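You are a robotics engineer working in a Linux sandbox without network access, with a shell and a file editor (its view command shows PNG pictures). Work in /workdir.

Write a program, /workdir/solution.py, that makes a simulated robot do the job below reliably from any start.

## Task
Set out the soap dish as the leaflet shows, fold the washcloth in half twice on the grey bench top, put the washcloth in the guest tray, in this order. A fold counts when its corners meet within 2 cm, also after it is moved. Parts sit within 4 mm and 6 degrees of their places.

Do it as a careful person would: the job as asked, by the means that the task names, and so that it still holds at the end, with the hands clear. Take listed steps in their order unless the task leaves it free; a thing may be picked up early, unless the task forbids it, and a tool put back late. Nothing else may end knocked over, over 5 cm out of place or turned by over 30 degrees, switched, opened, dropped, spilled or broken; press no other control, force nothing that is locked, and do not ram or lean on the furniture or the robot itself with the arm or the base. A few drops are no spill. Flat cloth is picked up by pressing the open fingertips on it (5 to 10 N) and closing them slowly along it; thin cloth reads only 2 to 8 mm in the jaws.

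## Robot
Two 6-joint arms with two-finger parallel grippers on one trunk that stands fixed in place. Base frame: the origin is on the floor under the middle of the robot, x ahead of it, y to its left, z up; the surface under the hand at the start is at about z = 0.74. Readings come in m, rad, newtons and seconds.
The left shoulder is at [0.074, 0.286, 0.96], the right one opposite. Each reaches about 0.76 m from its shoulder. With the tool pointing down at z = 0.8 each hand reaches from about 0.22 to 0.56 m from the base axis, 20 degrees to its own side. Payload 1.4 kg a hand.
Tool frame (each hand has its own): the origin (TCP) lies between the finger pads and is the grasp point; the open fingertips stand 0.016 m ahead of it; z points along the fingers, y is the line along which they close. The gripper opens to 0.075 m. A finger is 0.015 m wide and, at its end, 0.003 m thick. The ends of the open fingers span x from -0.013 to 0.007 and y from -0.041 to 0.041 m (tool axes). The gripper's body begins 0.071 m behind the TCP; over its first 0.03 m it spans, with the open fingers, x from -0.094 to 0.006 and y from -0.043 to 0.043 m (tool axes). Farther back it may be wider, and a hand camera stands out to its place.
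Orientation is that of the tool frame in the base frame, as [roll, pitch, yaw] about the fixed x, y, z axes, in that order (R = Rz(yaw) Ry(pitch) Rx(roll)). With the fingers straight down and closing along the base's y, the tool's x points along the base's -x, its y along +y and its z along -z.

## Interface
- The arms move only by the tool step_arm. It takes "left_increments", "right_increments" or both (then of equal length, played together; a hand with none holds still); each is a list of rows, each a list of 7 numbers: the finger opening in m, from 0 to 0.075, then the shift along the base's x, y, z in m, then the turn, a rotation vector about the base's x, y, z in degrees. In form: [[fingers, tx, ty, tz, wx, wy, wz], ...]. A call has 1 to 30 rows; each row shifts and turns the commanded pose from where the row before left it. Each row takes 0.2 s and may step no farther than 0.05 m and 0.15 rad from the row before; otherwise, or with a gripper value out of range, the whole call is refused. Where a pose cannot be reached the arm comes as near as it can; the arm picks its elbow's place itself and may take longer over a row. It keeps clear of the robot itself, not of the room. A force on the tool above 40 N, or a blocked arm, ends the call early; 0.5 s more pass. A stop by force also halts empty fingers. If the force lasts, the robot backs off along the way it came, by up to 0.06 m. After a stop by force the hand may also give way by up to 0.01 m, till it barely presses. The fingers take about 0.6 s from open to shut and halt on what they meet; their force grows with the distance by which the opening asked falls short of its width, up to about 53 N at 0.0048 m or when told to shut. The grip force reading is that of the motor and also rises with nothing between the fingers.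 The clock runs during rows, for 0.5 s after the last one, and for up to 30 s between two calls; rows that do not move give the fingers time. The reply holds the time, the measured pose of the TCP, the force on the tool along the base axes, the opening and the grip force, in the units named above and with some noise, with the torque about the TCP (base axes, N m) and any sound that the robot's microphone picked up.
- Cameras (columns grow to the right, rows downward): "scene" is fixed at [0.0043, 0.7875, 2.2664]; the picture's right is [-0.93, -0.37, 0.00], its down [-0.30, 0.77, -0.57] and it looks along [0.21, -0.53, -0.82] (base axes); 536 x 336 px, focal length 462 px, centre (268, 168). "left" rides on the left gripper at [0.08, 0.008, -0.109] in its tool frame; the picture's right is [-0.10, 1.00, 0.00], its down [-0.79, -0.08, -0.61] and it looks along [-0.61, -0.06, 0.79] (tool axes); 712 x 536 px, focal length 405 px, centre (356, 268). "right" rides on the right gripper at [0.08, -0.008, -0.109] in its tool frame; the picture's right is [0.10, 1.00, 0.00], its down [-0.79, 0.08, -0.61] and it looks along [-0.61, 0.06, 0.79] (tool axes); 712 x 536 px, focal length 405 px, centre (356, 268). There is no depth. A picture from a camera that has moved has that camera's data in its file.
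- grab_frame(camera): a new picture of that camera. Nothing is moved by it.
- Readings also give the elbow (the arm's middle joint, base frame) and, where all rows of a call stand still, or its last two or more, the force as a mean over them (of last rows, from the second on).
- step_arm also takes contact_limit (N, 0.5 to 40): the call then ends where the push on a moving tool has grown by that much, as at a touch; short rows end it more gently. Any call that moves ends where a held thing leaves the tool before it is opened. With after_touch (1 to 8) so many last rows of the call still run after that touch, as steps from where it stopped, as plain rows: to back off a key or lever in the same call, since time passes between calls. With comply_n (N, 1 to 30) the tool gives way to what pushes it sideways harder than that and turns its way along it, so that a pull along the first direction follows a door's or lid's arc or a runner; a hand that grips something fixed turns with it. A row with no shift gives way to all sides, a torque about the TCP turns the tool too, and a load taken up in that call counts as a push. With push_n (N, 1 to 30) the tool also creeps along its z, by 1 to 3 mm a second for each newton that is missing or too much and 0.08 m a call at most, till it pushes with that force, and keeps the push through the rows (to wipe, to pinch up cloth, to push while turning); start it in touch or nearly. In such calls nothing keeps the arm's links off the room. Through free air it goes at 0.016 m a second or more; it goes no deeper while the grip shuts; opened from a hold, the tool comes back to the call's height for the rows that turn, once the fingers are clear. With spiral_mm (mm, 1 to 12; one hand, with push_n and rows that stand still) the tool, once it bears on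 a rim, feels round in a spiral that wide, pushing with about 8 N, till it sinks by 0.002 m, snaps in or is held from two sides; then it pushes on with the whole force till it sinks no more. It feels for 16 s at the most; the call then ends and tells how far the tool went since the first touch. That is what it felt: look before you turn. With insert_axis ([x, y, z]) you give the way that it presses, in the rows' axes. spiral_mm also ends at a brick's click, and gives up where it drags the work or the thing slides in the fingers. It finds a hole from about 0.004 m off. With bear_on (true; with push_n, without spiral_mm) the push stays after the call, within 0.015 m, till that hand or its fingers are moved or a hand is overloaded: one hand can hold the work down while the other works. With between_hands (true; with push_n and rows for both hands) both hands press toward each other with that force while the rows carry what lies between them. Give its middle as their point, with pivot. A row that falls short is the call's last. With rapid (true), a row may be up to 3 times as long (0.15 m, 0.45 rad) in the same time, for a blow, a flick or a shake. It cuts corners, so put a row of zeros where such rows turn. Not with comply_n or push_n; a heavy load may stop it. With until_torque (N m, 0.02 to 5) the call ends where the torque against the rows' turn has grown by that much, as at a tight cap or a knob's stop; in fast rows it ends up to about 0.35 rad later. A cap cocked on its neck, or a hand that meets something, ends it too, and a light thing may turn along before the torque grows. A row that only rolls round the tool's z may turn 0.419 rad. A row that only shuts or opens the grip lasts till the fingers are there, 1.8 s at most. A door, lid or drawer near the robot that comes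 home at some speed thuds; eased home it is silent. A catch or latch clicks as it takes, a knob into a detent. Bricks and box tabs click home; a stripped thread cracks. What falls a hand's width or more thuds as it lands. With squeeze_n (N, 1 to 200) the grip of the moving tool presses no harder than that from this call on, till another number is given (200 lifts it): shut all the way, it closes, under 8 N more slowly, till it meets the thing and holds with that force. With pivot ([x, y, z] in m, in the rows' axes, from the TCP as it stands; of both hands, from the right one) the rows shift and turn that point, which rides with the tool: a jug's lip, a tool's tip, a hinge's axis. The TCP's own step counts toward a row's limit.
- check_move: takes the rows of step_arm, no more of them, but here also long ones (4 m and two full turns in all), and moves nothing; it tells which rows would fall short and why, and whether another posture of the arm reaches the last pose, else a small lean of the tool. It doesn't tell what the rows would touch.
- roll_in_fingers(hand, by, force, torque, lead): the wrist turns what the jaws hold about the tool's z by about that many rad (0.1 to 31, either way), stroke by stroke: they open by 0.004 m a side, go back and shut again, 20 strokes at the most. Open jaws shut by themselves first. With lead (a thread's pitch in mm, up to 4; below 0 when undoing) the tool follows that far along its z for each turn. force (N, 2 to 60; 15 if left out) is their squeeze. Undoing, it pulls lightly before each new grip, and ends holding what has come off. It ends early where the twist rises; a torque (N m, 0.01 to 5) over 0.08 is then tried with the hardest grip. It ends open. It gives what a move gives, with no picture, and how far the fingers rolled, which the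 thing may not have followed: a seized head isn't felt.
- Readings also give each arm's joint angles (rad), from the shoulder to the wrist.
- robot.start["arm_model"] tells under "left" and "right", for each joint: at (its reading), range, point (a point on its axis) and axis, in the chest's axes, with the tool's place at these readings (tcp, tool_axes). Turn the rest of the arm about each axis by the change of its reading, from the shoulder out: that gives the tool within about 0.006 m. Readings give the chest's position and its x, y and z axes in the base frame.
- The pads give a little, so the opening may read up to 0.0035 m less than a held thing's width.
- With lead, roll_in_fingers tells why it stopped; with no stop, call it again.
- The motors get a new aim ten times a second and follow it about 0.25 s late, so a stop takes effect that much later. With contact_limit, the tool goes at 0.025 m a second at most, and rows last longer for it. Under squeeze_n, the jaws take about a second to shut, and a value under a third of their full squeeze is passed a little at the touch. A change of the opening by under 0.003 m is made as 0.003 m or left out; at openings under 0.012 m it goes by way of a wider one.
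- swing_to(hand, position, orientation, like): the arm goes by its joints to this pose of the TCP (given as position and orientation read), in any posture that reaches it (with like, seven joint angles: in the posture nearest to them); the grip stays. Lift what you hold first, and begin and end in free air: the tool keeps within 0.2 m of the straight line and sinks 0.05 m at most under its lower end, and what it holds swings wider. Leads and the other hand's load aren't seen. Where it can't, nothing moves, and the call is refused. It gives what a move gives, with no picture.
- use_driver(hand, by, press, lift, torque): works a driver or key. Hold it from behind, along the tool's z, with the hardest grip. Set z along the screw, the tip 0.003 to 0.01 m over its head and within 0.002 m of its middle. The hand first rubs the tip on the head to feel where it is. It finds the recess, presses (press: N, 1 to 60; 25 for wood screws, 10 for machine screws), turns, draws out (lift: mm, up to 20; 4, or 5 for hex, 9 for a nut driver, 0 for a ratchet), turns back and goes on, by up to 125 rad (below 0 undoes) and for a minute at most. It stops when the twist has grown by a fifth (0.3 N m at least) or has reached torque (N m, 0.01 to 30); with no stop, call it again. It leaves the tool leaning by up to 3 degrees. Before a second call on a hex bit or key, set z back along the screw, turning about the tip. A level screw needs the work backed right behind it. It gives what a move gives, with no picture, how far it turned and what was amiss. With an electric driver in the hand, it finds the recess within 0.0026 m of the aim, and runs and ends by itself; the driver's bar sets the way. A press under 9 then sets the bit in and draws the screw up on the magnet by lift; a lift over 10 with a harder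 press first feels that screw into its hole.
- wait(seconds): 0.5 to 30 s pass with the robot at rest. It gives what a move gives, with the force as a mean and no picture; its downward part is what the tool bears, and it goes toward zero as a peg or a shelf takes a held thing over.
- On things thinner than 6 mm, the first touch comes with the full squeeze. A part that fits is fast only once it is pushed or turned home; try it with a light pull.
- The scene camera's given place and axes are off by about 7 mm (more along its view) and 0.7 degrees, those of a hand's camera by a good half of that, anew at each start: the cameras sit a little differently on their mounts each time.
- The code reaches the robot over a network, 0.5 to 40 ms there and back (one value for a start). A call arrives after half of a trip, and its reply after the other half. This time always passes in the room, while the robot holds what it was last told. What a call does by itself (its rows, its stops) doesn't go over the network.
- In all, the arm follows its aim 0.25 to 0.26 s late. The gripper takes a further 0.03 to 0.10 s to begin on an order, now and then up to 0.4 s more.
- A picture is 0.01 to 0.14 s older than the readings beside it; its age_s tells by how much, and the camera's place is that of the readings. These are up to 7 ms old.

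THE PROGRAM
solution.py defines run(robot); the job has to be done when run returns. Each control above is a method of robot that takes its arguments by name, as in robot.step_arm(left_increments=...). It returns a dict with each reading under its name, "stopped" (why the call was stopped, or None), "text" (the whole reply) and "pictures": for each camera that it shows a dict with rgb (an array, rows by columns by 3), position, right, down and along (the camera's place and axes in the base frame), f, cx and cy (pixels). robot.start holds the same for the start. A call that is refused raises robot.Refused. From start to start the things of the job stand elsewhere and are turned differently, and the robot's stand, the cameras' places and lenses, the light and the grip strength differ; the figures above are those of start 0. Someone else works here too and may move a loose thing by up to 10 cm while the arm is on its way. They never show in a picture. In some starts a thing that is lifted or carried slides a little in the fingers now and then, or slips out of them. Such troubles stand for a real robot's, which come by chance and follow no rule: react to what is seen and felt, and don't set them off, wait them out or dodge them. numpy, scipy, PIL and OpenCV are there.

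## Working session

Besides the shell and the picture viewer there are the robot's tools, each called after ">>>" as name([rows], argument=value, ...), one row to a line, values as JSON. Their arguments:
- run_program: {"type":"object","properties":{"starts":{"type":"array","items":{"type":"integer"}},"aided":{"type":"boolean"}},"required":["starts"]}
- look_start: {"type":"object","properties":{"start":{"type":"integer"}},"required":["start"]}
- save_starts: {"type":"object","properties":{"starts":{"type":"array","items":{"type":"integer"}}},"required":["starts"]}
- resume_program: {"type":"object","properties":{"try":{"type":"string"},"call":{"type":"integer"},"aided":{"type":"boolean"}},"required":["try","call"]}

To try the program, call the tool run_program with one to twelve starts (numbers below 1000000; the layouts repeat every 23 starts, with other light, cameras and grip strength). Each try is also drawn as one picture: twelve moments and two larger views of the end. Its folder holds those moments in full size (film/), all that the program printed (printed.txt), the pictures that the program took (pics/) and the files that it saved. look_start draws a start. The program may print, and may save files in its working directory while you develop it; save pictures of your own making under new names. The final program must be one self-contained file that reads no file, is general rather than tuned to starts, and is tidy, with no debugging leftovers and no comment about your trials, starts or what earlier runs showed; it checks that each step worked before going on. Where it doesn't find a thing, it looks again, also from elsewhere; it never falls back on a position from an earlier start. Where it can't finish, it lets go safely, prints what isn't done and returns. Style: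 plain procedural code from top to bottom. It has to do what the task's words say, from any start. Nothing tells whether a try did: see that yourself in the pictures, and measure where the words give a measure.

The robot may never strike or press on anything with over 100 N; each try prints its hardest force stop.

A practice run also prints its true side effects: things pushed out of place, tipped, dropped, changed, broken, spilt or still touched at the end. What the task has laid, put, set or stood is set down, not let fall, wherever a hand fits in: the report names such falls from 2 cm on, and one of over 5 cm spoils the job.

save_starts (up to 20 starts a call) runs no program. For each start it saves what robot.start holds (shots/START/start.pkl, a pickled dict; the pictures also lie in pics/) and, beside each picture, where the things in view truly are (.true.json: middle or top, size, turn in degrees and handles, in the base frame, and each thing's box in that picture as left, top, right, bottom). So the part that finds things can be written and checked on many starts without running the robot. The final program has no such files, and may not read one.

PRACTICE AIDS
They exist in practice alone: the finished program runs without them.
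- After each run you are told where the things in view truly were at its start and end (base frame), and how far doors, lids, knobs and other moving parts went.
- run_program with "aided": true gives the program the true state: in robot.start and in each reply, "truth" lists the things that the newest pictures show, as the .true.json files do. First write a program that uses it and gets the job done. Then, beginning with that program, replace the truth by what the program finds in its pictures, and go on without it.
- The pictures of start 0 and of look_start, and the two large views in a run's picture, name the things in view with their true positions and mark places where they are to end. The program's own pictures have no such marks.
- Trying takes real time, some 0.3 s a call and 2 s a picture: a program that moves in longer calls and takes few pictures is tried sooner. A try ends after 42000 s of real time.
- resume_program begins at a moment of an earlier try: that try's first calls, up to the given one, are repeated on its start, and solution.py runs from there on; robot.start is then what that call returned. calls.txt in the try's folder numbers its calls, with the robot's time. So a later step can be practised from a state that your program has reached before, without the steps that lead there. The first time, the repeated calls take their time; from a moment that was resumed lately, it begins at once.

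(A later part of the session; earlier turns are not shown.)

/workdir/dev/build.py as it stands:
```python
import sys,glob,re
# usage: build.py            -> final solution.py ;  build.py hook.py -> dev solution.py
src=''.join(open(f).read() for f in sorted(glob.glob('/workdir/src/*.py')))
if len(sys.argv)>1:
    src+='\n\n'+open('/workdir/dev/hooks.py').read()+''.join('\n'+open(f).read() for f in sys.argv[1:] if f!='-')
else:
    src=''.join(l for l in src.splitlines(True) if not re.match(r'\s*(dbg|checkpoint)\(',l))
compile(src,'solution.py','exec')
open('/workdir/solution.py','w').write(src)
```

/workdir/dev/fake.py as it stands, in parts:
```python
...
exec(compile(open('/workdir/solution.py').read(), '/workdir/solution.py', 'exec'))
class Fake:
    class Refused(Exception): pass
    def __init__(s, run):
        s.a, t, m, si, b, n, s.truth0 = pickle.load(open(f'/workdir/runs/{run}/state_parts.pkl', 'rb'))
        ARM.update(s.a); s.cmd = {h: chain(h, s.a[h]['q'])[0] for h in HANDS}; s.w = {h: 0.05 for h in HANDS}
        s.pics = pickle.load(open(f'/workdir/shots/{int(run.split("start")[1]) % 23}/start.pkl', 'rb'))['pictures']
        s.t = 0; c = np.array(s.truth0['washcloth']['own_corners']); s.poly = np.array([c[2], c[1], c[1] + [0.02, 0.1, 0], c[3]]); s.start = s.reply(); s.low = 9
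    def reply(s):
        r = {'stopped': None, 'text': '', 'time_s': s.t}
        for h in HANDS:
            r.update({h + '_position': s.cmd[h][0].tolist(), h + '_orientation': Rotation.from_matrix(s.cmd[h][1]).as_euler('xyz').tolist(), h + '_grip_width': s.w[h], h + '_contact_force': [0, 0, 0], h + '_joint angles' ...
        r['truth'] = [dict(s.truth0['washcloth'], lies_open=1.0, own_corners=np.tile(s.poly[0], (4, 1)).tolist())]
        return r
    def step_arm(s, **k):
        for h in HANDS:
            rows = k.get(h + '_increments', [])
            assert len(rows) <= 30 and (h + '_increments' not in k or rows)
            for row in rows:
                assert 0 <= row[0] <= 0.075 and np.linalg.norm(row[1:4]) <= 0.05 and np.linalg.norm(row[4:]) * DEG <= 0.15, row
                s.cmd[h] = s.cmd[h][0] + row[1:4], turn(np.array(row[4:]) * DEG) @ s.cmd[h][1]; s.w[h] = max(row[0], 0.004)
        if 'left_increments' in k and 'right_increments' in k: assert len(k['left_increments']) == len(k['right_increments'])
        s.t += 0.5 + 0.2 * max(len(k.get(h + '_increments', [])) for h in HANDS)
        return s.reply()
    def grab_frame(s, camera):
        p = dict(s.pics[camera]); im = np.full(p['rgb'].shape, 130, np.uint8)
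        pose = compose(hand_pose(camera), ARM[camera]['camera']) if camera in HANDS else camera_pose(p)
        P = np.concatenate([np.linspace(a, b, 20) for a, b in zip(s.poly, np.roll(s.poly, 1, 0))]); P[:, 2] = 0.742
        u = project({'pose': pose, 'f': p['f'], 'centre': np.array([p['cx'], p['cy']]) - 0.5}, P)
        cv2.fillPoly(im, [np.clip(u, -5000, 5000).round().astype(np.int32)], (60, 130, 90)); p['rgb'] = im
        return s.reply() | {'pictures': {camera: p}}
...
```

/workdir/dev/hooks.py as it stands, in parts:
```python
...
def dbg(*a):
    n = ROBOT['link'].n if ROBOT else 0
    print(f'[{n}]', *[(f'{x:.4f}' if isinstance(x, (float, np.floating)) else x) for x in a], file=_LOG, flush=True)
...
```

```bash
cd /workdir; sed -i 's/s.w\[h\] = max(row\[0\], 0.004)/s.w[h] = max(row[0], SHUT[0])/; s/^class Fake:/SHUT = [0.004]\nclass Fake:/' dev/fake.py
for s in 3 9 16 7 2 4 10 11 13 18 5 15; do echo == $s; python3 dev/fake.py 018_start$s "SHUT[0]=0.007; F.poly=rect(np.array([0.37,BENCH['left']-0.185,0.74]),0.14,0.14)@np.eye(3); b=box_of(find_cloth(2)); print(bool(put_in_tray(b)))" 2>&1 | tail -5;  grep -E "GLIDE|STAND|in r" /tmp/fake_start0/dbg.txt | cut -c1-150; done
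```

```text
== 3
True
time 95.80000000000001 calls 322 cpu 2.131156282
[314] in r: along 0.0 across 0.0 z -0.0 tilt -0.00 yaw 0.0 w 7.0 |  
== 9
True
time 98.8 calls 462 cpu 1.850702704
[451]   GLIDE right (0.4433 0.2076 0.9200 | 153.0) short 0 tip 25
[454]   GLIDE right (0.4841 -0.2465 0.7650 | -120.5) short 0 tip 7
[454] in r: along 0.2 across 0.0 z 0.1 tilt -5.97 yaw 0.0 w 7.0 |  
[456]   GLIDE right (0.5011 -0.2624 0.8251 | -120.2) short 0 tip 6
== 16
True
time 94.30000000000003 calls 597 cpu 1.856421131
[587]   GLIDE right (0.4127 0.1616 0.9200 | 152.7) short 0 tip 13
[589] in r: along -0.1 across 0.1 z -0.1 tilt -0.05 yaw 0.0 w 7.0 |  
== 7
True
time 95.30000000000001 calls 593 cpu 2.263304954
[585] in r: along 0.2 across -0.2 z -0.0 tilt 0.03 yaw 0.0 w 7.0 |  
== 2
True
time 98.30000000000001 calls 352 cpu 2.394354391
[342]   GLIDE right (0.4612 0.0925 0.9200 | 144.3) short 0 tip 9
[343]   GLIDE right (0.5473 -0.1678 0.9200 | 153.5) short 0 tip 7
[344] in r: along 0.0 across -0.1 z 0.1 tilt 0.00 yaw -0.0 w 7.0 |  
== 4
True
time 97.99999999999999 calls 539 cpu 2.374642931
[530]   GLIDE right (0.5537 -0.1921 0.9200 | 167.6) short 1 tip 12
[531] in r: along 0.3 across -0.2 z 0.2 tilt 0.05 yaw 0.0 w 7.0 |  
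== 10
True
time 94.60000000000001 calls 313 cpu 2.032025907
[304]   GLIDE right (0.5841 -0.2284 0.9200 | 164.2) short 0 tip 17
[305] in r: along 0.1 across -0.2 z 0.1 tilt 0.33 yaw 0.0 w 7.0 |  
== 11
True
time 104.89999999999999 calls 313 cpu 1.965100699
[304]   GLIDE right (0.6404 -0.3897 0.9200 | 86.6) short 0 tip 13
[305] in r: along 0.0 across 0.0 z 0.0 tilt 0.01 yaw -0.0 w 7.0 |  
== 13
True
time 98.2 calls 352 cpu 2.316522069
[344] in r: along 0.0 across 0.0 z -0.0 tilt -0.00 yaw -0.0 w 7.0 |  
== 18
True
time 99.0 calls 820 cpu 2.753756596
[810]   GLIDE right (0.4452 0.1029 0.9200 | 146.8) short 0 tip 7
[811]   GLIDE right (0.6135 -0.1672 0.9200 | 147.8) short 0 tip 19
[812] in r: along -0.2 across -0.3 z -0.6 tilt -0.02 yaw -0.0 w 7.0 |  
== 5
True
time 95.30000000000001 calls 425 cpu 1.833088489
[415]   GLIDE right (0.4125 0.1835 0.9200 | 154.0) short 0 tip 15
[416]   GLIDE right (0.5397 -0.0689 0.9200 | 167.4) short 0 tip 14
[417] in r: along -0.1 across 0.0 z -0.0 tilt -0.06 yaw -0.0 w 7.0 |  
== 15
True
time 98.6 calls 409 cpu 1.874384403
[400]   GLIDE right (0.5216 -0.2163 0.9200 | -164.4) short 0 tip 11
[401]   GLIDE right (0.5646 -0.3704 0.7650 | -164.4) short 0 tip 19
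[401] in r: along 0.2 across 0.2 z 0.1 tilt -8.52 yaw -0.0 w 7.0 |  
```

```bash
cd /workdir; for s in 4 13; do python3 dev/fake.py 018_start$s "
class Stop(Exception): pass
STARTS[0]=0; CAP=1e9
_tf=take_folded; N=[0]
def take_folded(b):
    N[0]+=1; SHUT[0]=0.007
    if N[0]>3: raise Stop()
    return _tf(b)
TRY['XY']=10
try: cycles()
except Stop: print(LINE)
" 2>&1 | tail -5;  grep -E "GLIDE|STAND|end grip|corner |pinch_corner" /tmp/fake_start0/dbg.txt | cut -c1-190; done
```

```text
['| S2', 's', 't10', 't10', 'b10', 't10', 't10', 'b10', 't10', 't10', 'b10']
time 492.0000000000001 calls 699 cpu 5.069156765
[508] corner left 0.0254 {'place': array([0.407 , 0.1745, 0.74  ]), 'inwards': np.float64(-1.758872722574848), 'cost': np.float64(0.023730100743675032)} ('(0.3987 0.1525 0.7400 | 124.2)', np
[513]   pinch_corner left -1.5708 (0.3986 0.1522 0.7649 | 124.3)
[517] corner right 0.2429 {'place': array([ 0.4692, -0.0481,  0.74  ]), 'inwards': np.float64(2.051953172382079), 'cost': np.float64(0.22767976225311232)} ('(0.4548 -0.0295 0.7400 | -107.4)'
[522]   pinch_corner right 1.5708 (0.4546 -0.0295 0.7651 | -107.5)
[526]   GLIDE left (0.3800 0.1440 1.0400 | 90.0) short 6 tip 1
[526]   GLIDE right (0.3800 -0.1040 1.0400 | -90.0) short 5 tip 1
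[528]   GLIDE left (0.4550 0.1440 1.0300 | 90.0) short 0 tip 5
[528]   GLIDE right (0.4550 -0.1040 1.0300 | -90.0) short 0 tip 9
[529]   GLIDE left (0.2350 0.1440 1.0300 | 90.0) short 3 tip 0
[529]   GLIDE right (0.2350 -0.1040 1.0300 | -90.0) short 3 tip 0
[584] end grip 55.0000 10.0000
[588] end gripped  
[593]   GLIDE left (0.3878 0.0694 0.8178 | 172.5) short 0 tip 11
[627]   GLIDE right (0.5537 -0.1921 0.9200 | 167.6) short 0 tip 12
[631]   GLIDE right (0.5299 -0.2992 0.9200 | 167.6) short 0 tip 7
[632]   GLIDE right (0.5537 -0.1921 0.9200 | 167.6) short 0 tip 12
[636]   GLIDE right (0.5301 -0.2995 0.9200 | 167.6) short 0 tip 7
[638]   GLIDE right (0.4740 0.1606 0.9150 | 146.2) short 0 tip 19
[657]   GLIDE right (0.5537 -0.1921 0.9200 | 167.6) short 0 tip 12
[659]   GLIDE right (0.5286 -0.3061 0.9200 | 167.6) short 0 tip 7
[660]   GLIDE right (0.5537 -0.1921 0.9200 | 167.6) short 0 tip 12
[662]   GLIDE right (0.5301 -0.2995 0.9200 | 167.6) short 0 tip 7
[664]   GLIDE right (0.4740 0.1606 0.9150 | 146.2) short 0 tip 19
[684]   GLIDE right (0.5537 -0.1921 0.9200 | 167.6) short 0 tip 12
[686]   GLIDE right (0.5299 -0.2992 0.9200 | 167.6) short 0 tip 7
[687]   GLIDE right (0.5537 -0.1921 0.9200 | 167.6) short 0 tip 12
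[690]   GLIDE right (0.5301 -0.2995 0.9200 | 167.6) short 0 tip 7
[692]   GLIDE right (0.4740 0.1606 0.9150 | 146.2) short 0 tip 19
['| S2', 's', 't10', 't10', 'b10', 't10', 't10', 'b10', 't10', 't10', 'b10']
time 532.8000000000002 calls 535 cpu 5.247409792
[321] corner left 0.0747 {'place': array([0.4012, 0.0987, 0.74  ]), 'inwards': np.float64(-1.652318094796859), 'cost': np.float64(0.06995752793685833)} ('(0.3953 0.0759 0.7400 | 130.3)', np.
[326]   pinch_corner left -1.5708 (0.3953 0.0760 0.7650 | 130.4)
[330] corner right 0.1329 {'place': array([ 0.4725, -0.1278,  0.74  ]), 'inwards': np.float64(2.0633805450845197), 'cost': np.float64(0.12650301368535258)} ('(0.4580 -0.1094 0.7400 | -106.8)
[335]   pinch_corner right 1.5708 (0.4581 -0.1098 0.7650 | -106.8)
[339]   GLIDE left (0.3800 0.1440 1.0400 | 90.0) short 6 tip 1
[339]   GLIDE right (0.3800 -0.1040 1.0400 | -90.0) short 6 tip 2
[341]   GLIDE left (0.4550 0.1440 1.0300 | 90.0) short 0 tip 6
[341]   GLIDE right (0.4550 -0.1040 1.0300 | -90.0) short 0 tip 9
[342]   GLIDE left (0.2350 0.1440 1.0300 | 90.0) short 5 tip 0
[342]   GLIDE right (0.2350 -0.1040 1.0300 | -90.0) short 5 tip 0
[344]   GLIDE left (0.5350 0.1440 0.7520 | 90.0) short 3 tip 0
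[474]   GLIDE right (0.4740 0.1606 0.9150 | 146.2) short 0 tip 21
[500]   GLIDE right (0.4740 0.1606 0.9150 | 146.2) short 0 tip 21
[528]   GLIDE right (0.4740 0.1606 0.9150 | 146.2) short 0 tip 21
```

```bash
cd /workdir
python3 dev/build.py dev/e13.py
```

```text
(no output)
```

>>> run_program(starts=[46,47,48,50,52,55,58,59,61,63,65,68], aided=true)

```text
start 46: the program ran to its end; ended at 1755 s after 1099 calls; force stops 1, the hardest at 41 N; side effects: washcloth is still touched; picture: runs/032_start46/film.png
truly, at the start (base frame, m): guest tray middle [0.485, -0.297, 0.753], turned -57.0 degrees; soap dish middle [0.413, 0.224, 0.749], turned -151.0 degrees; slatted soap rest middle [0.559, -0.079, 0.751], turned -10.0 degrees; soap bar middle [0.637, 0.025, 0.753], turned 18.0 degrees; washcloth middle [0.409, 0.01, 0.758], its own corners [[0.441, 0.012, 0.743], [0.488, -0.087, 0.743], [0.267, 0.005, 0.746], [0.412, 0.153, 0.744]], 43% lying open; grey bench top top [0.585, -0.45, 0.74], turned -90.0 degrees; guest tray top [0.453, -0.319, 0.745], turned -57.0 degrees; long peg middle [0.505, -0.517, 0.783], turned -90.0 degrees; long peg middle [0.505, -0.565, 0.783], turned -90.0 degrees; long peg middle [0.565, -0.541, 0.783], turned -90.0 degrees; long peg block middle [0.535, -0.565, 0.75], turned -90.0 degrees; long peg middle [0.505, -0.613, 0.783], turned -90.0 degrees; long peg middle [0.565, -0.589, 0.783], turned -90.0 degrees; peg deck middle [0.35, -0.645, 0.762], turned -90.0 degrees
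truly, at the end (base frame, m): guest tray middle [0.472, -0.298, 0.753], turned -56.0 degrees; soap dish middle [0.556, -0.244, 0.754], turned -56.0 degrees; slatted soap rest middle [0.556, -0.241, 0.76], turned -56.0 degrees; soap bar middle [0.556, -0.241, 0.784], turned 125.0 degrees; washcloth middle [0.339, 0.15, 0.755], its own corners [[0.375, 0.235, 0.743], [0.405, 0.209, 0.744], [0.314, 0.185, 0.743], [0.363, 0.223, 0.748]], 26% lying open; grey bench top top [0.585, -0.45, 0.74], turned -90.0 degrees; guest tray top [0.44, -0.32, 0.745], turned -56.0 degrees
dish True 394 rest True 459 soap True 676 d[2,0,0]0/0 r[0,2,0]0/0 s[0,2,0]1/0  | S2 s F260 H5 Q9 t32 t43 b40 | S2 s s s s time up

start 47: the program ran to its end; ended at 1329 s after 713 calls; force stops 2, the hardest at 43 N; side effects: washcloth is still touched; picture: runs/032_start47/film.png
truly, at the start (base frame, m): guest tray middle [0.504, -0.363, 0.753], turned 90.0 degrees; soap dish middle [0.483, 0.172, 0.749], turned -166.0 degrees; slatted soap rest middle [0.633, 0.049, 0.751], turned -159.0 degrees; soap bar middle [0.607, -0.176, 0.753], turned -124.0 degrees; washcloth middle [0.459, -0.04, 0.758], its own corners [[0.491, -0.038, 0.743], [0.538, -0.137, 0.743], [0.317, -0.045, 0.746], [0.462, 0.103, 0.744]], 43% lying open; grey bench top top [0.635, -0.5, 0.74], turned -90.0 degrees; guest tray top [0.543, -0.363, 0.745], turned 90.0 degrees; long peg middle [0.555, -0.567, 0.783], turned -90.0 degrees
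truly, at the end (base frame, m): guest tray middle [0.504, -0.363, 0.753], turned 90.0 degrees; soap bar middle [0.404, -0.363, 0.784], turned 91.0 degrees; washcloth middle [0.482, 0.134, 0.758], its own corners [[0.534, 0.078, 0.743], [0.529, 0.051, 0.751], [0.462, 0.224, 0.747], [0.434, 0.213, 0.752]], 27% lying open; grey bench top top [0.635, -0.5, 0.74], turned -90.0 degrees; guest tray top [0.543, -0.363, 0.745], turned 90.0 degrees
dish True 151 rest True 244 soap True 316 d[-1,0,0]1/0 r[1,1,0]0/0 s[0,0,0]1/0  | S2 s F268 H9 Q14 t20 t22 b19 t26 t32 b30 t37 t31 b29 t30 t39 b32 t44 t85 b183 | S2 s time up

start 48: the program ran to its end; ended at 1557 s after 823 calls; force stops 2, the hardest at 50 N; side effects: none; picture: runs/032_start48/film.png
truly, at the start (base frame, m): guest tray middle [0.524, -0.28, 0.753], turned -116.0 degrees; soap dish middle [0.332, 0.191, 0.749], turned 78.0 degrees; slatted soap rest middle [0.609, -0.006, 0.751], turned 148.0 degrees; soap bar middle [0.545, 0.12, 0.753], turned -90.0 degrees; washcloth middle [0.459, 0.01, 0.758], its own corners [[0.491, 0.012, 0.743], [0.538, -0.087, 0.743], [0.317, 0.005, 0.746], [0.462, 0.153, 0.744]], 43% lying open; grey bench top top [0.635, -0.45, 0.74], turned -90.0 degrees; guest tray top [0.489, -0.263, 0.745], turned -116.0 degrees
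truly, at the end (base frame, m): guest tray middle [0.524, -0.28, 0.753], turned -116.0 degrees; soap dish middle [0.614, -0.322, 0.754], turned 64.0 degrees; slatted soap rest middle [0.615, -0.322, 0.76], turned -117.0 degrees; soap bar middle [0.615, -0.323, 0.784], turned -115.0 degrees; washcloth middle [0.475, 0.215, 0.756], its own corners [[0.508, 0.328, 0.73], [0.465, 0.093, 0.743], [0.455, 0.1, 0.746], [0.51, 0.291, 0.753]], 31% lying open; grey bench top top [0.635, -0.45, 0.74], turned -90.0 degrees; guest tray top [0.489, -0.263, 0.745], turned -116.0 degrees; peg deck middle [0.4, -0.645, 0.762], turned -90.0 degrees; long peg middle [0.555, -0.517, 0.783], turned -90.0 degrees; long peg middle [0.555, -0.565, 0.783], turned -90.0 degrees; long peg middle [0.555, -0.613, 0.783], turned -90.0 degrees; long peg middle [0.615, -0.541, 0.783], turned -90.0 degrees
dish True 171 rest True 282 soap True 358 d[-2,-1,0]0/0 r[-2,0,0]-1/0 s[-1,1,0]1/0  | S1 s F270 H6 Q21 miss t30 t31 b32 t32 t32 b34 t34 t35 b34 t205 t188 b165 | S1 s s time up

start 50: the program ran to its end; ended at 1481 s after 834 calls; force stops 1, the hardest at 40 N; side effects: washcloth is still touched; picture: runs/032_start50/film.png
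truly, at the start (base frame, m): guest tray middle [0.5, -0.292, 0.753], turned 78.0 degrees; soap dish middle [0.566, -0.043, 0.749], turned 47.0 degrees; slatted soap rest middle [0.664, 0.23, 0.751], turned -94.0 degrees; soap bar middle [0.306, 0.276, 0.753], turned -106.0 degrees; washcloth middle [0.392, 0.045, 0.757], its own corners [[0.406, 0.042, 0.743], [0.469, -0.05, 0.743], [0.249, 0.06, 0.747], [0.407, 0.176, 0.744]], 44% lying open; grey bench top top [0.585, -0.4, 0.74], turned -90.0 degrees; guest tray top [0.538, -0.3, 0.745], turned 78.0 degrees; long peg middle [0.505, -0.467, 0.783], turned -90.0 degrees
truly, at the end (base frame, m): guest tray middle [0.503, -0.294, 0.753], turned 77.0 degrees; soap dish middle [0.405, -0.272, 0.754], turned 77.0 degrees; slatted soap rest middle [0.406, -0.271, 0.76], turned -102.0 degrees; soap bar middle [0.404, -0.272, 0.784], turned 79.0 degrees; washcloth middle [0.569, -0.201, 0.853], its own corners [[0.522, -0.19, 0.756], [0.528, -0.21, 0.778], [0.524, -0.16, 0.802], [0.531, -0.173, 0.778]], 11% lying open; guest tray top [0.541, -0.302, 0.745], turned 77.0 degrees; guest tray leaflet middle [0.801, -0.125, 0.873], turned -91.0 degrees
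dish True 159 rest True 258 soap True 389 d[-1,0,0]0/0 r[1,0,0]1/0 s[-1,1,0]2/0  | S2 s s s s F269 H10 Q14 t49 t37 b39 t31 t28 b38 time up

start 52: the program ran to its end; ended at 1622 s after 896 calls; force stops 3, the hardest at 78 N; side effects: washcloth is still touched; picture: runs/032_start52/film.png
truly, at the start (base frame, m): guest tray middle [0.505, -0.268, 0.753], turned -175.0 degrees; soap dish middle [0.364, 0.247, 0.749], turned -97.0 degrees; slatted soap rest middle [0.587, 0.1, 0.751], turned 71.0 degrees; soap bar middle [0.491, 0.258, 0.753], turned -36.0 degrees; washcloth middle [0.451, 0.018, 0.758], its own corners [[0.475, 0.025, 0.743], [0.539, -0.063, 0.743], [0.318, 0.022, 0.743], [0.462, 0.163, 0.744]], 44% lying open; grey bench top top [0.635, -0.4, 0.74], turned -90.0 degrees; guest tray top [0.502, -0.229, 0.745], turned -175.0 degrees
truly, at the end (base frame, m): guest tray middle [0.505, -0.268, 0.753], turned -175.0 degrees; soap dish middle [0.514, -0.368, 0.754], turned -176.0 degrees; slatted soap rest middle [0.513, -0.369, 0.76], turned -176.0 degrees; soap bar middle [0.512, -0.369, 0.784], turned 5.0 degrees; washcloth middle [0.457, 0.128, 0.756], its own corners [[0.44, 0.209, 0.743], [0.444, 0.221, 0.743], [0.45, 0.226, 0.75], [0.428, 0.203, 0.766]], 26% lying open; grey bench top top [0.635, -0.4, 0.74], turned -90.0 degrees; guest tray top [0.502, -0.229, 0.745], turned -175.0 degrees
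dish True 178 rest True 276 soap True 405 d[0,0,0]-1/0 r[1,1,0]-1/0 s[2,1,0]0/0  | S2 s F269 H2 Q10 t48 t40 b138 | S2 s s F272 H11 Q13 miss t24 t25 time up

start 55: the program ran to its end; ended at 1510 s after 822 calls; force stops 0; side effects: washcloth is still touched; picture: runs/032_start55/film.png
truly, at the start (base frame, m): guest tray middle [0.472, -0.184, 0.753], turned -30.0 degrees; soap dish middle [0.354, 0.292, 0.749], turned -70.0 degrees; slatted soap rest middle [0.598, 0.242, 0.751], turned -100.0 degrees; soap bar middle [0.459, 0.306, 0.753], turned -107.0 degrees; washcloth middle [0.459, 0.11, 0.758], its own corners [[0.491, 0.112, 0.743], [0.538, 0.013, 0.743], [0.317, 0.105, 0.746], [0.462, 0.253, 0.744]], 43% lying open; grey bench top top [0.635, -0.35, 0.74], turned -90.0 degrees; guest tray top [0.453, -0.218, 0.745], turned -30.0 degrees; long peg middle [0.555, -0.417, 0.783], turned -90.0 degrees
truly, at the end (base frame, m): guest tray middle [0.475, -0.182, 0.753], turned -30.0 degrees; soap dish middle [0.525, -0.095, 0.754], turned 150.0 degrees; slatted soap rest middle [0.525, -0.096, 0.76], turned 150.0 degrees; soap bar middle [0.524, -0.095, 0.784], turned -31.0 degrees; washcloth middle [0.359, 0.189, 0.743], its own corners [[0.359, 0.137, 0.75], [0.472, 0.045, 0.744], [0.273, 0.103, 0.671], [0.299, 0.331, 0.748]], 58% lying open; grey bench top top [0.635, -0.35, 0.74], turned -90.0 degrees; guest tray top [0.455, -0.216, 0.745], turned -30.0 degrees
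dish True 156 rest True 247 soap True 305 d[0,0,0]0/0 r[0,-1,0]0/0 s[-1,0,0]-1/0  | S1 s F270 H13 Q281 s s s s s s s s time up

start 58: the program ran to its end; ended at 1287 s after 708 calls; force stops 1, the hardest at 40 N; side effects: washcloth is still touched; picture: runs/032_start58/film.png
truly, at the start (base frame, m): guest tray middle [0.47, -0.227, 0.753], turned -13.0 degrees; soap dish middle [0.267, 0.277, 0.749], turned 141.0 degrees; slatted soap rest middle [0.526, 0.024, 0.751], turned 129.0 degrees; soap bar middle [0.416, 0.242, 0.753], turned 120.0 degrees; washcloth middle [0.379, 0.044, 0.758], its own corners [[0.395, 0.041, 0.743], [0.452, -0.053, 0.743], [0.238, 0.048, 0.745], [0.403, 0.175, 0.744]], 42% lying open; grey bench top top [0.535, -0.4, 0.74], turned -90.0 degrees; guest tray top [0.461, -0.265, 0.745], turned -13.0 degrees; long peg middle [0.455, -0.467, 0.783], turned -90.0 degrees; guest tray leaflet middle [0.74, 0.009, 0.873], turned -86.0 degrees
truly, at the end (base frame, m): guest tray middle [0.471, -0.228, 0.753], turned -13.0 degrees; soap dish middle [0.493, -0.132, 0.754], turned -14.0 degrees; slatted soap rest middle [0.494, -0.131, 0.76], turned -14.0 degrees; soap bar middle [0.493, -0.131, 0.784], turned -13.0 degrees; washcloth middle [0.453, -0.267, 0.759], its own corners [[0.541, -0.229, 0.752], [0.538, -0.226, 0.748], [0.512, -0.21, 0.748], [0.526, -0.219, 0.767]], 25% lying open; grey bench top top [0.535, -0.4, 0.74], turned -90.0 degrees; guest tray top [0.462, -0.266, 0.745], turned -13.0 degrees; long peg middle [0.455, -0.467, 0.783], turned -90.0 degrees; long peg middle [0.515, -0.491, 0.783], turned -90.0 degrees; long peg middle [0.455, -0.515, 0.783], turned -90.0 degrees; long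 peg block middle [0.485, -0.515, 0.75], turned -90.0 degrees; long peg middle [0.515, -0.539, 0.783], turned -90.0 degrees; long peg middle [0.455, -0.563, 0.783], turned -90.0 degrees; peg deck middle [0.3, -0.595, 0.762], turned -90.0 degrees; guest tray leaflet middle [0.74, 0.009, 0.873], turned -86.0 degrees
dish True 182 rest True 268 soap True 330 d[0,-1,0]0/0 r[0,1,0]-1/0 s[-1,0,0]1/0  | S2 s F265 H10 Q16 t35 t38 b19 t21 t18 b19 t31 t39 b20 t26 t21 b21 t38 t56 b31 t30 time up

start 59: the program ran to its end; ended at 1497 s after 877 calls; force stops 0; side effects: none; picture: runs/032_start59/film.png
truly, at the start (base frame, m): guest tray middle [0.446, -0.351, 0.753], turned -129.0 degrees; soap dish middle [0.563, -0.041, 0.749], turned 91.0 degrees; slatted soap rest middle [0.458, 0.155, 0.751], turned -73.0 degrees; soap bar middle [0.315, 0.186, 0.753], turned -113.0 degrees; washcloth middle [0.395, -0.042, 0.76], its own corners [[0.412, -0.041, 0.743], [0.473, -0.129, 0.743], [0.262, -0.039, 0.743], [0.401, 0.1, 0.744]], 37% lying open; grey bench top top [0.585, -0.5, 0.74], turned -90.0 degrees; guest tray top [0.416, -0.326, 0.745], turned -129.0 degrees; long peg middle [0.505, -0.567, 0.783], turned -90.0 degrees
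truly, at the end (base frame, m): guest tray middle [0.445, -0.354, 0.753], turned -130.0 degrees; soap dish middle [0.521, -0.418, 0.754], turned 50.0 degrees; slatted soap rest middle [0.521, -0.419, 0.76], turned -130.0 degrees; soap bar middle [0.521, -0.42, 0.784], turned -130.0 degrees; washcloth middle [0.341, -0.026, 0.747], its own corners [[0.261, 0.152, 0.748], [0.497, 0.03, 0.757], [0.435, -0.106, 0.771], [0.362, -0.073, 0.743]], 67% lying open; grey bench top top [0.585, -0.5, 0.74], turned -90.0 degrees; guest tray top [0.415, -0.329, 0.745], turned -130.0 degrees; long peg middle [0.505, -0.567, 0.783], turned -90.0 degrees; long peg middle [0.505, -0.615, 0.783], turned -90.0 degrees; peg deck middle [0.35, -0.695, 0.762], turned -90.0 degrees; long peg middle [0.565, -0.591, 0.783], turned -90.0 degrees; long peg middle [0.505, -0.663, 0.783], turned -90.0 degrees; long peg block middle [0.535, -0.615, 0.75], turned -90.0 degrees
dish True 248 rest True 321 soap True 409 d[0,-1,0]0/0 r[1,0,0]0/0 s[2,1,0]0/0  | S2 s s s s s s s s s F80 gave up

start 61: the program ran to its end; ended at 1361 s after 725 calls; force stops 1, the hardest at 46 N; side effects: washcloth is still touched; picture: runs/032_start61/film.png
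truly, at the start (base frame, m): guest tray middle [0.509, -0.336, 0.753], turned 106.0 degrees; soap dish middle [0.381, 0.151, 0.749], turned -165.0 degrees; slatted soap rest middle [0.695, 0.081, 0.751], turned 3.0 degrees; soap bar middle [0.51, 0.141, 0.753], turned -103.0 degrees; washcloth middle [0.409, -0.04, 0.758], its own corners [[0.441, -0.038, 0.743], [0.488, -0.137, 0.743], [0.267, -0.045, 0.746], [0.412, 0.103, 0.744]], 43% lying open; grey bench top top [0.585, -0.5, 0.74], turned -90.0 degrees; guest tray top [0.547, -0.325, 0.745], turned 106.0 degrees; long peg middle [0.505, -0.567, 0.783], turned -90.0 degrees; long peg middle [0.505, -0.615, 0.783], turned -90.0 degrees; long peg middle [0.565, -0.591, 0.783], turned -90.0 degrees; guest tray leaflet middle [0.793, -0.179, 0.873], turned -91.0 degrees
truly, at the end (base frame, m): guest tray middle [0.509, -0.336, 0.753], turned 106.0 degrees; soap dish middle [0.412, -0.364, 0.754], turned -74.0 degrees; slatted soap rest middle [0.411, -0.362, 0.76], turned -74.0 degrees; soap bar middle [0.411, -0.362, 0.784], turned 106.0 degrees; washcloth middle [0.526, -0.295, 0.761], its own corners [[0.575, -0.221, 0.767], [0.589, -0.217, 0.75], [0.583, -0.222, 0.748], [0.556, -0.223, 0.78]], 25% lying open; grey bench top top [0.585, -0.5, 0.74], turned -90.0 degrees; guest tray top [0.546, -0.325, 0.745], turned 106.0 degrees; long peg middle [0.505, -0.567, 0.783], turned -90.0 degrees; long peg middle [0.565, -0.591, 0.783], turned -90.0 degrees; long peg middle [0.505, -0.615, 0.783], turned -90.0 degrees; long peg block middle [0.535, -0.615, 0.75], turned -90.0 degrees; long peg middle [0.565, -0.639, 0.783], turned -90.0 degrees; guest tray leaflet middle [0.793, -0.179, 0.873], turned -91.0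 degrees; peg deck middle [0.35, -0.695, 0.762], turned -90.0 degrees
dish True 159 rest True 241 soap True 312 d[0,1,0]0/0 r[2,1,0]0/0 s[2,1,0]0/0  | S1 s F269 H2 Q12 t33 t24 b29 t25 t27 b34 t30 t50 b39 t34 t32 b38 t43 t50 b43 t46 time up

start 63: the program ran to its end; ended at 1568 s after 858 calls; force stops 2, the hardest at 40 N; side effects: washcloth is still touched; picture: runs/032_start63/film.png
truly, at the start (base frame, m): guest tray middle [0.492, -0.37, 0.753], turned -91.0 degrees; soap dish middle [0.441, 0.166, 0.749], turned -65.0 degrees; slatted soap rest middle [0.622, -0.036, 0.751], turned -60.0 degrees; soap bar middle [0.541, 0.142, 0.753], turned -120.0 degrees; washcloth middle [0.468, -0.07, 0.758], its own corners [[0.478, -0.071, 0.743], [0.556, -0.155, 0.743], [0.337, -0.07, 0.743], [0.469, 0.076, 0.744]], 41% lying open; grey bench top top [0.635, -0.5, 0.74], turned -90.0 degrees; guest tray top [0.453, -0.369, 0.745], turned -91.0 degrees; long peg middle [0.555, -0.567, 0.783], turned -90.0 degrees
truly, at the end (base frame, m): guest tray middle [0.485, -0.37, 0.753], turned -91.0 degrees; soap dish middle [0.585, -0.371, 0.754], turned -91.0 degrees; slatted soap rest middle [0.582, -0.37, 0.76], turned 89.0 degrees; soap bar middle [0.583, -0.372, 0.784], turned -90.0 degrees; washcloth middle [0.407, 0.085, 0.75], its own corners [[0.34, 0.031, 0.743], [0.58, 0.01, 0.757], [0.32, -0.006, 0.75], [0.301, 0.213, 0.765]], 47% lying open; grey bench top top [0.635, -0.5, 0.74], turned -90.0 degrees; guest tray top [0.446, -0.369, 0.745], turned -91.0 degrees; long peg middle [0.555, -0.567, 0.783], turned -90.0 degrees; peg deck middle [0.4, -0.695, 0.762], turned -90.0 degrees; long peg middle [0.555, -0.615,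 0.783], turned -90.0 degrees
dish True 182 rest True 313 soap True 415 d[-1,0,0]0/0 r[-2,-3,0]0/0 s[0,-2,0]1/0  | S2 s F267 H8 Q15 t22 t27 b26 t43 t47 b37 t74 t42 b154 | S2 s s s s s time up

start 65: the program ran to its end; ended at 1417 s after 763 calls; force stops 2, the hardest at 40 N; side effects: washcloth is still touched; picture: runs/032_start65/film.png
truly, at the start (base frame, m): guest tray middle [0.446, -0.273, 0.753], turned -77.0 degrees; soap dish middle [0.42, 0.285, 0.749], turned -155.0 degrees; slatted soap rest middle [0.573, 0.127, 0.751], turned -28.0 degrees; soap bar middle [0.591, -0.043, 0.753], turned -39.0 degrees; washcloth middle [0.409, 0.06, 0.758], its own corners [[0.441, 0.062, 0.743], [0.488, -0.037, 0.743], [0.267, 0.055, 0.746], [0.412, 0.203, 0.744]], 43% lying open; guest tray top [0.408, -0.282, 0.745], turned -77.0 degrees; long peg middle [0.505, -0.467, 0.783], turned -90.0 degrees; long peg middle [0.505, -0.515, 0.783], turned -90.0 degrees; long peg middle [0.565, -0.491, 0.783], turned -90.0 degrees; long peg block middle [0.535, -0.515, 0.75], turned -90.0 degrees; long peg middle [0.565, -0.539, 0.783], turned -90.0 degrees; peg deck middle [0.35, -0.595, 0.762], turned -90.0 degrees; guest tray leaflet middle [0.755, -0.099, 0.873], turned -92.0 degrees
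truly, at the end (base frame, m): guest tray middle [0.434, -0.277, 0.753], turned -78.0 degrees; soap dish middle [0.531, -0.256, 0.754], turned 102.0 degrees; washcloth middle [0.396, 0.203, 0.754], its own corners [[0.458, 0.274, 0.743], [0.444, 0.254, 0.742], [0.422, 0.275, 0.742], [0.424, 0.266, 0.759]], 27% lying open; guest tray top [0.396, -0.285, 0.745], turned -78.0 degrees; guest tray leaflet middle [0.755, -0.099, 0.873], turned -92.0 degrees
dish True 156 rest True 241 soap True 334 d[0,-1,0]0/0 r[1,-1,0]1/0 s[0,-1,0]0/0  | S2 s F269 H9 Q16 t27 t21 b21 t33 t28 b31 t34 t57 b26 t32 t32 b34 t44 t66 b33 | S2 s s time up

start 68: the program ran to its end; ended at 1382 s after 751 calls; force stops 0; side effects: washcloth is still touched; picture: runs/032_start68/film.png
truly, at the start (base frame, m): guest tray middle [0.526, -0.193, 0.753], turned 94.0 degrees; soap dish middle [0.627, 0.335, 0.749], turned -98.0 degrees; slatted soap rest middle [0.564, 0.102, 0.751], turned 123.0 degrees; soap bar middle [0.319, 0.311, 0.753], turned -102.0 degrees; washcloth middle [0.409, 0.11, 0.758], its own corners [[0.441, 0.112, 0.743], [0.488, 0.013, 0.743], [0.267, 0.105, 0.746], [0.412, 0.253, 0.744]], 43% lying open; grey bench top top [0.585, -0.35, 0.74], turned -90.0 degrees; guest tray top [0.565, -0.19, 0.745], turned 94.0 degrees
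truly, at the end (base frame, m): guest tray middle [0.524, -0.191, 0.753], turned 94.0 degrees; soap dish middle [0.425, -0.198, 0.754], turned -86.0 degrees; slatted soap rest middle [0.424, -0.2, 0.76], turned 94.0 degrees; soap bar middle [0.424, -0.2, 0.784], turned 95.0 degrees; washcloth middle [0.335, -0.131, 0.899], its own corners [[0.385, -0.094, 0.832], [0.397, -0.103, 0.839], [0.388, -0.114, 0.823], [0.375, -0.088, 0.835]], 10% lying open; grey bench top top [0.585, -0.35, 0.74], turned -90.0 degrees; guest tray top [0.563, -0.189, 0.745], turned 94.0 degrees; long peg middle [0.505, -0.417, 0.783], turned -90.0 degrees; long peg middle [0.565, -0.441, 0.783], turned -90.0 degrees; long peg block middle [0.535, -0.465, 0.75], turned -90.0 degrees
dish True 166 rest True 231 soap True 308 d[0,-1,0]0/0 r[-2,0,0]0/0 s[-2,0,0]1/0  | S1 s F269 H4 Q28 t21 t21 b20 t22 t31 b15 t29 t25 b17 t23 t29 b25 | S1 time up
```

```bash
cd /workdir
for s in 46 47 50 52 58 63 65; do echo "== $s"; grep -E "LAYERS" runs/032_start$s/dbg.txt | head -11 | sed "s/'side': //; s/'take': //; s/'end': /e/; s/'mid': /m/; s/'inside': /i/; s/'release': /r/; s/LAYERS //" | cut -c1-190; done
```

```text
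== 46
[842] turned far [1, 2, 3, -6] lat [-4, -1, 3, 2] z [3, 8, 16, 24] xy 9 top 34 w 0.0000 {2, (50, 0.012, 0.06), r0.025}
[856] before far [2, 2, 2, -6] lat [-4, 0, 3, 1] z [3, 8, 16, 24] xy 9 top 34 w 0.0592 {2, (50, 0.012, 0.06), r0.025}
[860] gripped far [4, 2, 2, -8] lat [-4, 0, 3, 0] z [3, 8, 16, 25] xy 13 top 37 w 0.0080 {2, (50, 0.012, 0.06), r0.025}
[864] hanging far [-18, -11, 10, 20] lat [-5, -9, 7, 7] z [38, 31, 57, 77] xy 40 top 191 w 0.0069 {2, (50, 0.012, 0.06), r0.025, e25, m25, iFalse}
[866] laid far [3, 14, -2, -15] lat [-3, -8, 5, 6] z [8, 27, 25, 32] xy 32 top 39 w 0.0067 {2, (50, 0.012, 0.06), r0.025, e25, m25, iFalse}
[870] hanging far [-15, -13, 9, 19] lat [-1, -1, 0, 2] z [37, 26, 53, 77] xy 34 top 185 w 0.0067 {2, (50, 0.012, 0.06), r0.025, e10, m25, iFalse}
[872] laid far [2, 19, -2, -19] lat [-3, -10, 3, 10] z [8, 30, 23, 32] xy 43 top 51 w 0.0065 {2, (50, 0.012, 0.06), r0.025, e10, m25, iFalse}
[877] hanging far [-17, -7, 8, 15] lat [-4, -7, 3, 7] z [21, 7, 40, 71] xy 34 top 171 w 0.0042 {2, (50, 0.012, 0.06), r0.025, e10, m35, i0}
[880] laid far [-3, 18, 1, -16] lat [0, -10, 4, 6] z [3, 3, 17, 23] xy 38 top 52 w 0.0042 {2, (50, 0.012, 0.06), r0.025, e10, m35, i0}
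[883] released far [-2, 19, 0, -17] lat [-2, -10, 4, 7] z [3, 3, 17, 23] xy 40 top 48 w 0.0252 {2, (50, 0.012, 0.06), r0.025, e10, m35, i0}
[887] seen far [-2, 18, 1, -16] lat [-2, -12, 4, 9] z [3, 3, 17, 23] xy 40 top 48 w 0.0000 {2, (50, 0.012, 0.06), r0.025, e10, m35, i0}
== 47
[465] turned far [5, -1, 5, -8] lat [-7, 0, 1, 6] z [3, 8, 18, 25] xy 18 top 30 w 0.0000 {2, (66, 0.018, 0.05), r0.04}
[475] before far [6, -1, 5, -9] lat [-6, 0, 2, 5] z [3, 8, 18, 25] xy 18 top 30 w 0.0494 {2, (66, 0.018, 0.05), r0.04}
[479] gripped far [7, -1, 5, -11] lat [-6, -1, 2, 4] z [3, 8, 18, 25] xy 20 top 34 w 0.0125 {2, (66, 0.018, 0.05), r0.04}
[483] hanging far [-18, -11, 11, 18] lat [-4, -3, 0, 7] z [30, 28, 49, 67] xy 38 top 198 w 0.0085 {2, (66, 0.018, 0.05), r0.04, e10, m45, iFalse}
[486] laid far [0, 8, 3, -11] lat [0, -1, -2, 2] z [8, 12, 24, 31] xy 20 top 53 w 0.0083 {2, (66, 0.018, 0.05), r0.04, e10, m45, iFalse}
[490] hanging far [-20, -10, 11, 19] lat [-8, -3, 2, 8] z [32, 29, 49, 68] xy 42 top 197 w 0.0083 {2, (66, 0.018, 0.05), r0.04, e25, m45, iFalse}
[493] laid far [2, 9, 3, -13] lat [-1, 0, -3, 3] z [8, 12, 24, 30] xy 22 top 51 w 0.0082 {2, (66, 0.018, 0.05), r0.04, e25, m45, iFalse}
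[498] hanging far [-14, -7, 8, 12] lat [-12, -1, 5, 8] z [27, 26, 49, 73] xy 33 top 182 w 0.0082 {2, (66, 0.018, 0.05), r0.04, e25, m35, i0}
[500] laid far [0, 8, 3, -11] lat [-1, 4, -2, -1] z [3, 3, 19, 25] xy 19 top 44 w 0.0082 {2, (66, 0.018, 0.05), r0.04, e25, m35, i0}
[503] released far [0, 8, 3, -11] lat [-2, 4, -2, -1] z [3, 3, 20, 25] xy 19 top 34 w 0.0402 {2, (66, 0.018, 0.05), r0.04, e25, m35, i0}
[507] seen far [0, 8, 3, -11] lat [-2, 4, -2, 0] z [3, 3, 20, 25] xy 19 top 34 w 0.0000 {2, (66, 0.018, 0.05), r0.04, e25, m35, i0}
== 50
[737] turned far [4, 6, -1, -9] lat [-9, 1, 6, 3] z [3, 6, 19, 27] xy 17 top 32 w 0.0000 {2, (58, 0.018, 0.055), r0.04}
[750] before far [4, 6, -1, -9] lat [-9, 1, 6, 2] z [3, 6, 19, 27] xy 17 top 32 w 0.0548 {2, (58, 0.018, 0.055), r0.04}
[754] gripped far [5, 7, 0, -12] lat [-9, 2, 6, 1] z [3, 6, 19, 26] xy 19 top 36 w 0.0082 {2, (58, 0.018, 0.055), r0.04}
[758] hanging far [-25, -8, 11, 22] lat [-7, 6, 2, -1] z [42, 41, 57, 78] xy 47 top 205 w 0.0080 {2, (58, 0.018, 0.055), r0.04, e25, m25, iFalse}
[760] laid far [-15, 18, 7, -10] lat [-27, 9, 10, 8] z [7, 14, 27, 37] xy 49 top 49 w 0.0080 {2, (58, 0.018, 0.055), r0.04, e25, m25, iFalse}
[764] hanging far [-31, -4, 13, 23] lat [-18, 9, 4, 5] z [43, 38, 53, 76] xy 59 top 202 w 0.0080 {2, (58, 0.018, 0.055), r0.04, e40, m45, iTrue}
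[767] laid far [-13, 15, 8, -10] lat [-15, 9, 3, 3] z [7, 8, 27, 34] xy 37 top 47 w 0.0080 {2, (58, 0.018, 0.055), r0.04, e40, m45, iTrue}
[772] hanging far [-26, -12, 14, 23] lat [-17, 10, 3, 5] z [30, 27, 44, 68] xy 54 top 179 w 0.0080 {2, (58, 0.018, 0.055), r0.04, e25, m35, i0}
[774] laid far [-12, 14, 8, -10] lat [-16, 14, 2, 1] z [2, 3, 23, 31] xy 40 top 44 w 0.0080 {2, (58, 0.018, 0.055), r0.04, e25, m35, i0}
[777] released far [-12, 14, 7, -9] lat [-16, 13, 2, 1] z [2, 3, 23, 31] xy 39 top 38 w 0.0399 {2, (58, 0.018, 0.055), r0.04, e25, m35, i0}
[781] seen far [-15, 16, 8, -9] lat [-14, 11, 0, 3] z [2, 3, 23, 31] xy 39 top 38 w 0.0000 {2, (58, 0.018, 0.055), r0.04, e25, m35, i0}
== 52
[548] turned far [3, 1, 4, -7] lat [-4, -1, 3, 2] z [3, 8, 17, 23] xy 12 top 29 w 0.0000 {2, (50, 0.024, 0.06), r0.04}
[562] before far [3, 1, 3, -8] lat [-4, -1, 4, 1] z [3, 8, 17, 23] xy 12 top 29 w 0.0601 {2, (50, 0.024, 0.06), r0.04}
[566] gripped far [4, 2, 4, -10] lat [-4, -1, 3, 1] z [3, 8, 17, 23] xy 15 top 34 w 0.0065 {2, (50, 0.024, 0.06), r0.04}
[570] hanging far [-23, -5, 11, 18] lat [7, -12, 1, 4] z [25, 3, 30, 57] xy 41 top 185 w 0.0040 {2, (50, 0.024, 0.06), r0.04, e10, m45, iFalse}
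[573] laid far [-3, 24, 0, -21] lat [10, -14, 1, 3] z [8, 30, 33, 31] xy 48 top 57 w 0.0038 {2, (50, 0.024, 0.06), r0.04, e10, m45, iFalse}
[577] hanging far [10, -18, -39, 47] lat [27, -21, -5, -1] z [32, 8, 9, 56] xy 86 top 188 w 0.0038 {2, (50, 0.024, 0.06), r0.04, e25, m25, iTrue}
[579] laid far [14, 5, -19, 0] lat [17, -18, -6, 7] z [11, 8, 9, 63] xy 40 top 79 w 0.0038 {2, (50, 0.024, 0.06), r0.04, e25, m25, iTrue}
[584] hanging far [34, -65, -34, 65] lat [46, -45, -27, 26] z [16, 3, 3, 45] xy 148 top 173 w 0.0040 {2, (50, 0.024, 0.06), r0.04, e25, m35, i0}
[587] laid far [39, -46, -17, 25] lat [50, -57, -36, 44] z [3, 3, 2, 40] xy 137 top 54 w 0.0040 {2, (50, 0.024, 0.06), r0.04, e25, m35, i0}
[590] released far [39, -47, -17, 25] lat [50, -59, -36, 44] z [3, 3, 2, 39] xy 138 top 53 w 0.0400 {2, (50, 0.024, 0.06), r0.04, e25, m35, i0}
[604] seen far [31, -37, -12, 19] lat [55, -65, -38, 48] z [3, 3, 2, 39] xy 138 top 53 w 0.0000 {2, (50, 0.024, 0.06), r0.04, e25, m35, i0}
== 58
[483] turned far [-5, -2, 8, -1] lat [-1, -2, 4, 0] z [3, 9, 15, 23] xy 14 top 33 w 0.0000 {2, (66, 0.018, 0.05), r0.025}
[495] before far [-5, -2, 8, -1] lat [-2, -2, 5, -1] z [3, 9, 15, 23] xy 14 top 33 w 0.0495 {2, (66, 0.018, 0.05), r0.025}
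[499] gripped far [-5, -2, 8, -1] lat [-2, -2, 5, -1] z [3, 9, 15, 24] xy 14 top 35 w 0.0090 {2, (66, 0.018, 0.05), r0.025}
[504] hanging far [-33, -12, 17, 27] lat [-8, -3, 9, 2] z [64, 59, 65, 82] xy 61 top 203 w 0.0084 {2, (66, 0.018, 0.05), r0.025, e10, m25, iTrue}
[506] laid far [-22, 0, 13, 9] lat [4, -4, 3, -3] z [8, 8, 13, 22] xy 35 top 56 w 0.0084 {2, (66, 0.018, 0.05), r0.025, e10, m25, iTrue}
[510] hanging far [-30, -7, 13, 25] lat [-6, -3, 8, 2] z [66, 60, 64, 82] xy 56 top 205 w 0.0084 {2, (66, 0.018, 0.05), r0.025, e40, m45, iFalse}
[512] laid far [-9, -5, 14, 0] lat [14, -24, 5, 5] z [8, 13, 36, 40] xy 38 top 49 w 0.0084 {2, (66, 0.018, 0.05), r0.025, e40, m45, iFalse}
[517] hanging far [-24, -3, 7, 19] lat [-8, -15, 9, 14] z [38, 40, 44, 69] xy 49 top 182 w 0.0084 {2, (66, 0.018, 0.05), r0.025, e25, m35, i0}
[520] laid far [-9, 5, 8, -4] lat [-1, -3, 2, 2] z [3, 3, 15, 23] xy 18 top 52 w 0.0084 {2, (66, 0.018, 0.05), r0.025, e25, m35, i0}
[523] released far [-9, 5, 9, -5] lat [-1, -3, 2, 2] z [3, 3, 15, 23] xy 19 top 28 w 0.0252 {2, (66, 0.018, 0.05), r0.025, e25, m35, i0}
[527] seen far [-9, 5, 9, -5] lat [-1, -3, 2, 2] z [3, 3, 15, 23] xy 19 top 28 w 0.0000 {2, (66, 0.018, 0.05), r0.025, e25, m35, i0}
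== 63
[561] turned far [4, -3, 7, -9] lat [-2, 0, -3, 5] z [3, 8, 16, 22] xy 18 top 28 w 0.0000 {2, (50, 0.024, 0.06), r0.04}
[572] before far [4, -3, 8, -9] lat [-1, 0, -2, 4] z [3, 8, 16, 22] xy 18 top 28 w 0.0595 {2, (50, 0.024, 0.06), r0.04}
[576] gripped far [5, -2, 8, -11] lat [-2, 0, -2, 4] z [3, 9, 15, 22] xy 20 top 34 w 0.0085 {2, (50, 0.024, 0.06), r0.04}
[580] hanging far [-33, -14, 18, 29] lat [-17, -2, 7, 12] z [37, 39, 54, 77] xy 69 top 193 w 0.0080 {2, (50, 0.024, 0.06), r0.04, e25, m45, iFalse}
[583] laid far [-5, 7, 7, -10] lat [10, 3, -8, -5] z [8, 10, 22, 28] xy 22 top 49 w 0.0077 {2, (50, 0.024, 0.06), r0.04, e25, m45, iFalse}
[587] hanging far [-34, -14, 19, 28] lat [-16, 0, 5, 11] z [41, 37, 52, 78] xy 68 top 193 w 0.0074 {2, (50, 0.024, 0.06), r0.04, e40, m25, iFalse}
[589] laid far [-6, 10, 7, -12] lat [13, 1, -10, -4] z [8, 10, 22, 27] xy 27 top 49 w 0.0074 {2, (50, 0.024, 0.06), r0.04, e40, m25, iFalse}
[594] hanging far [-34, -13, 19, 28] lat [-18, -2, 8, 11] z [30, 26, 49, 79] xy 69 top 185 w 0.0070 {2, (50, 0.024, 0.06), r0.04, e10, m35, i0}
[597] laid far [-9, 10, 11, -12] lat [10, -3, -8, 1] z [3, 3, 15, 22] xy 26 top 46 w 0.0046 {2, (50, 0.024, 0.06), r0.04, e10, m35, i0}
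[600] released far [-9, 10, 11, -12] lat [9, -2, -8, 2] z [3, 3, 15, 22] xy 26 top 43 w 0.0396 {2, (50, 0.024, 0.06), r0.04, e10, m35, i0}
[604] seen far [-9, 10, 11, -12] lat [8, -2, -8, 2] z [3, 3, 15, 22] xy 26 top 43 w 0.0000 {2, (50, 0.024, 0.06), r0.04, e10, m35, i0}
== 65
[494] turned far [0, -6, 11, -5] lat [-6, 0, -2, 8] z [3, 8, 16, 27] xy 18 top 43 w 0.0000 {2, (50, 0.012, 0.06), r0.04}
[505] before far [1, -5, 11, -6] lat [-6, -1, 0, 7] z [3, 8, 16, 27] xy 18 top 43 w 0.0594 {2, (50, 0.012, 0.06), r0.04}
[509] gripped far [1, -5, 10, -7] lat [-6, -1, 0, 7] z [3, 8, 16, 27] xy 18 top 43 w 0.0088 {2, (50, 0.012, 0.06), r0.04}
[513] hanging far [-27, -11, 10, 28] lat [-9, 0, 3, 6] z [51, 48, 52, 75] xy 57 top 193 w 0.0078 {2, (50, 0.012, 0.06), r0.04, e25, m25, iFalse}
[515] laid far [-12, 4, 12, -4] lat [7, 2, -5, -4] z [8, 9, 21, 33] xy 27 top 41 w 0.0077 {2, (50, 0.012, 0.06), r0.04, e25, m25, iFalse}
[519] hanging far [-30, -11, 12, 28] lat [-12, 2, 4, 7] z [51, 47, 52, 77] xy 61 top 190 w 0.0077 {2, (50, 0.012, 0.06), r0.04, e40, m45, iFalse}
[521] laid far [-8, 4, 10, -6] lat [5, 4, -4, -5] z [8, 11, 22, 33] xy 21 top 42 w 0.0075 {2, (50, 0.012, 0.06), r0.04, e40, m45, iFalse}
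[526] hanging far [-26, -9, 11, 24] lat [-11, -2, 4, 9] z [28, 21, 26, 55] xy 54 top 169 w 0.0072 {2, (50, 0.012, 0.06), r0.04, e25, m35, i0}
[528] laid far [-10, 6, 10, -6] lat [1, 1, -1, -2] z [3, 3, 10, 29] xy 21 top 40 w 0.0070 {2, (50, 0.012, 0.06), r0.04, e25, m35, i0}
[531] released far [-10, 6, 10, -6] lat [1, 1, -1, -1] z [3, 3, 10, 28] xy 21 top 32 w 0.0400 {2, (50, 0.012, 0.06), r0.04, e25, m35, i0}
[535] seen far [-10, 6, 10, -6] lat [3, 0, -3, 0] z [3, 3, 10, 28] xy 21 top 32 w 0.0000 {2, (50, 0.012, 0.06), r0.04, e25, m35, i0}
```

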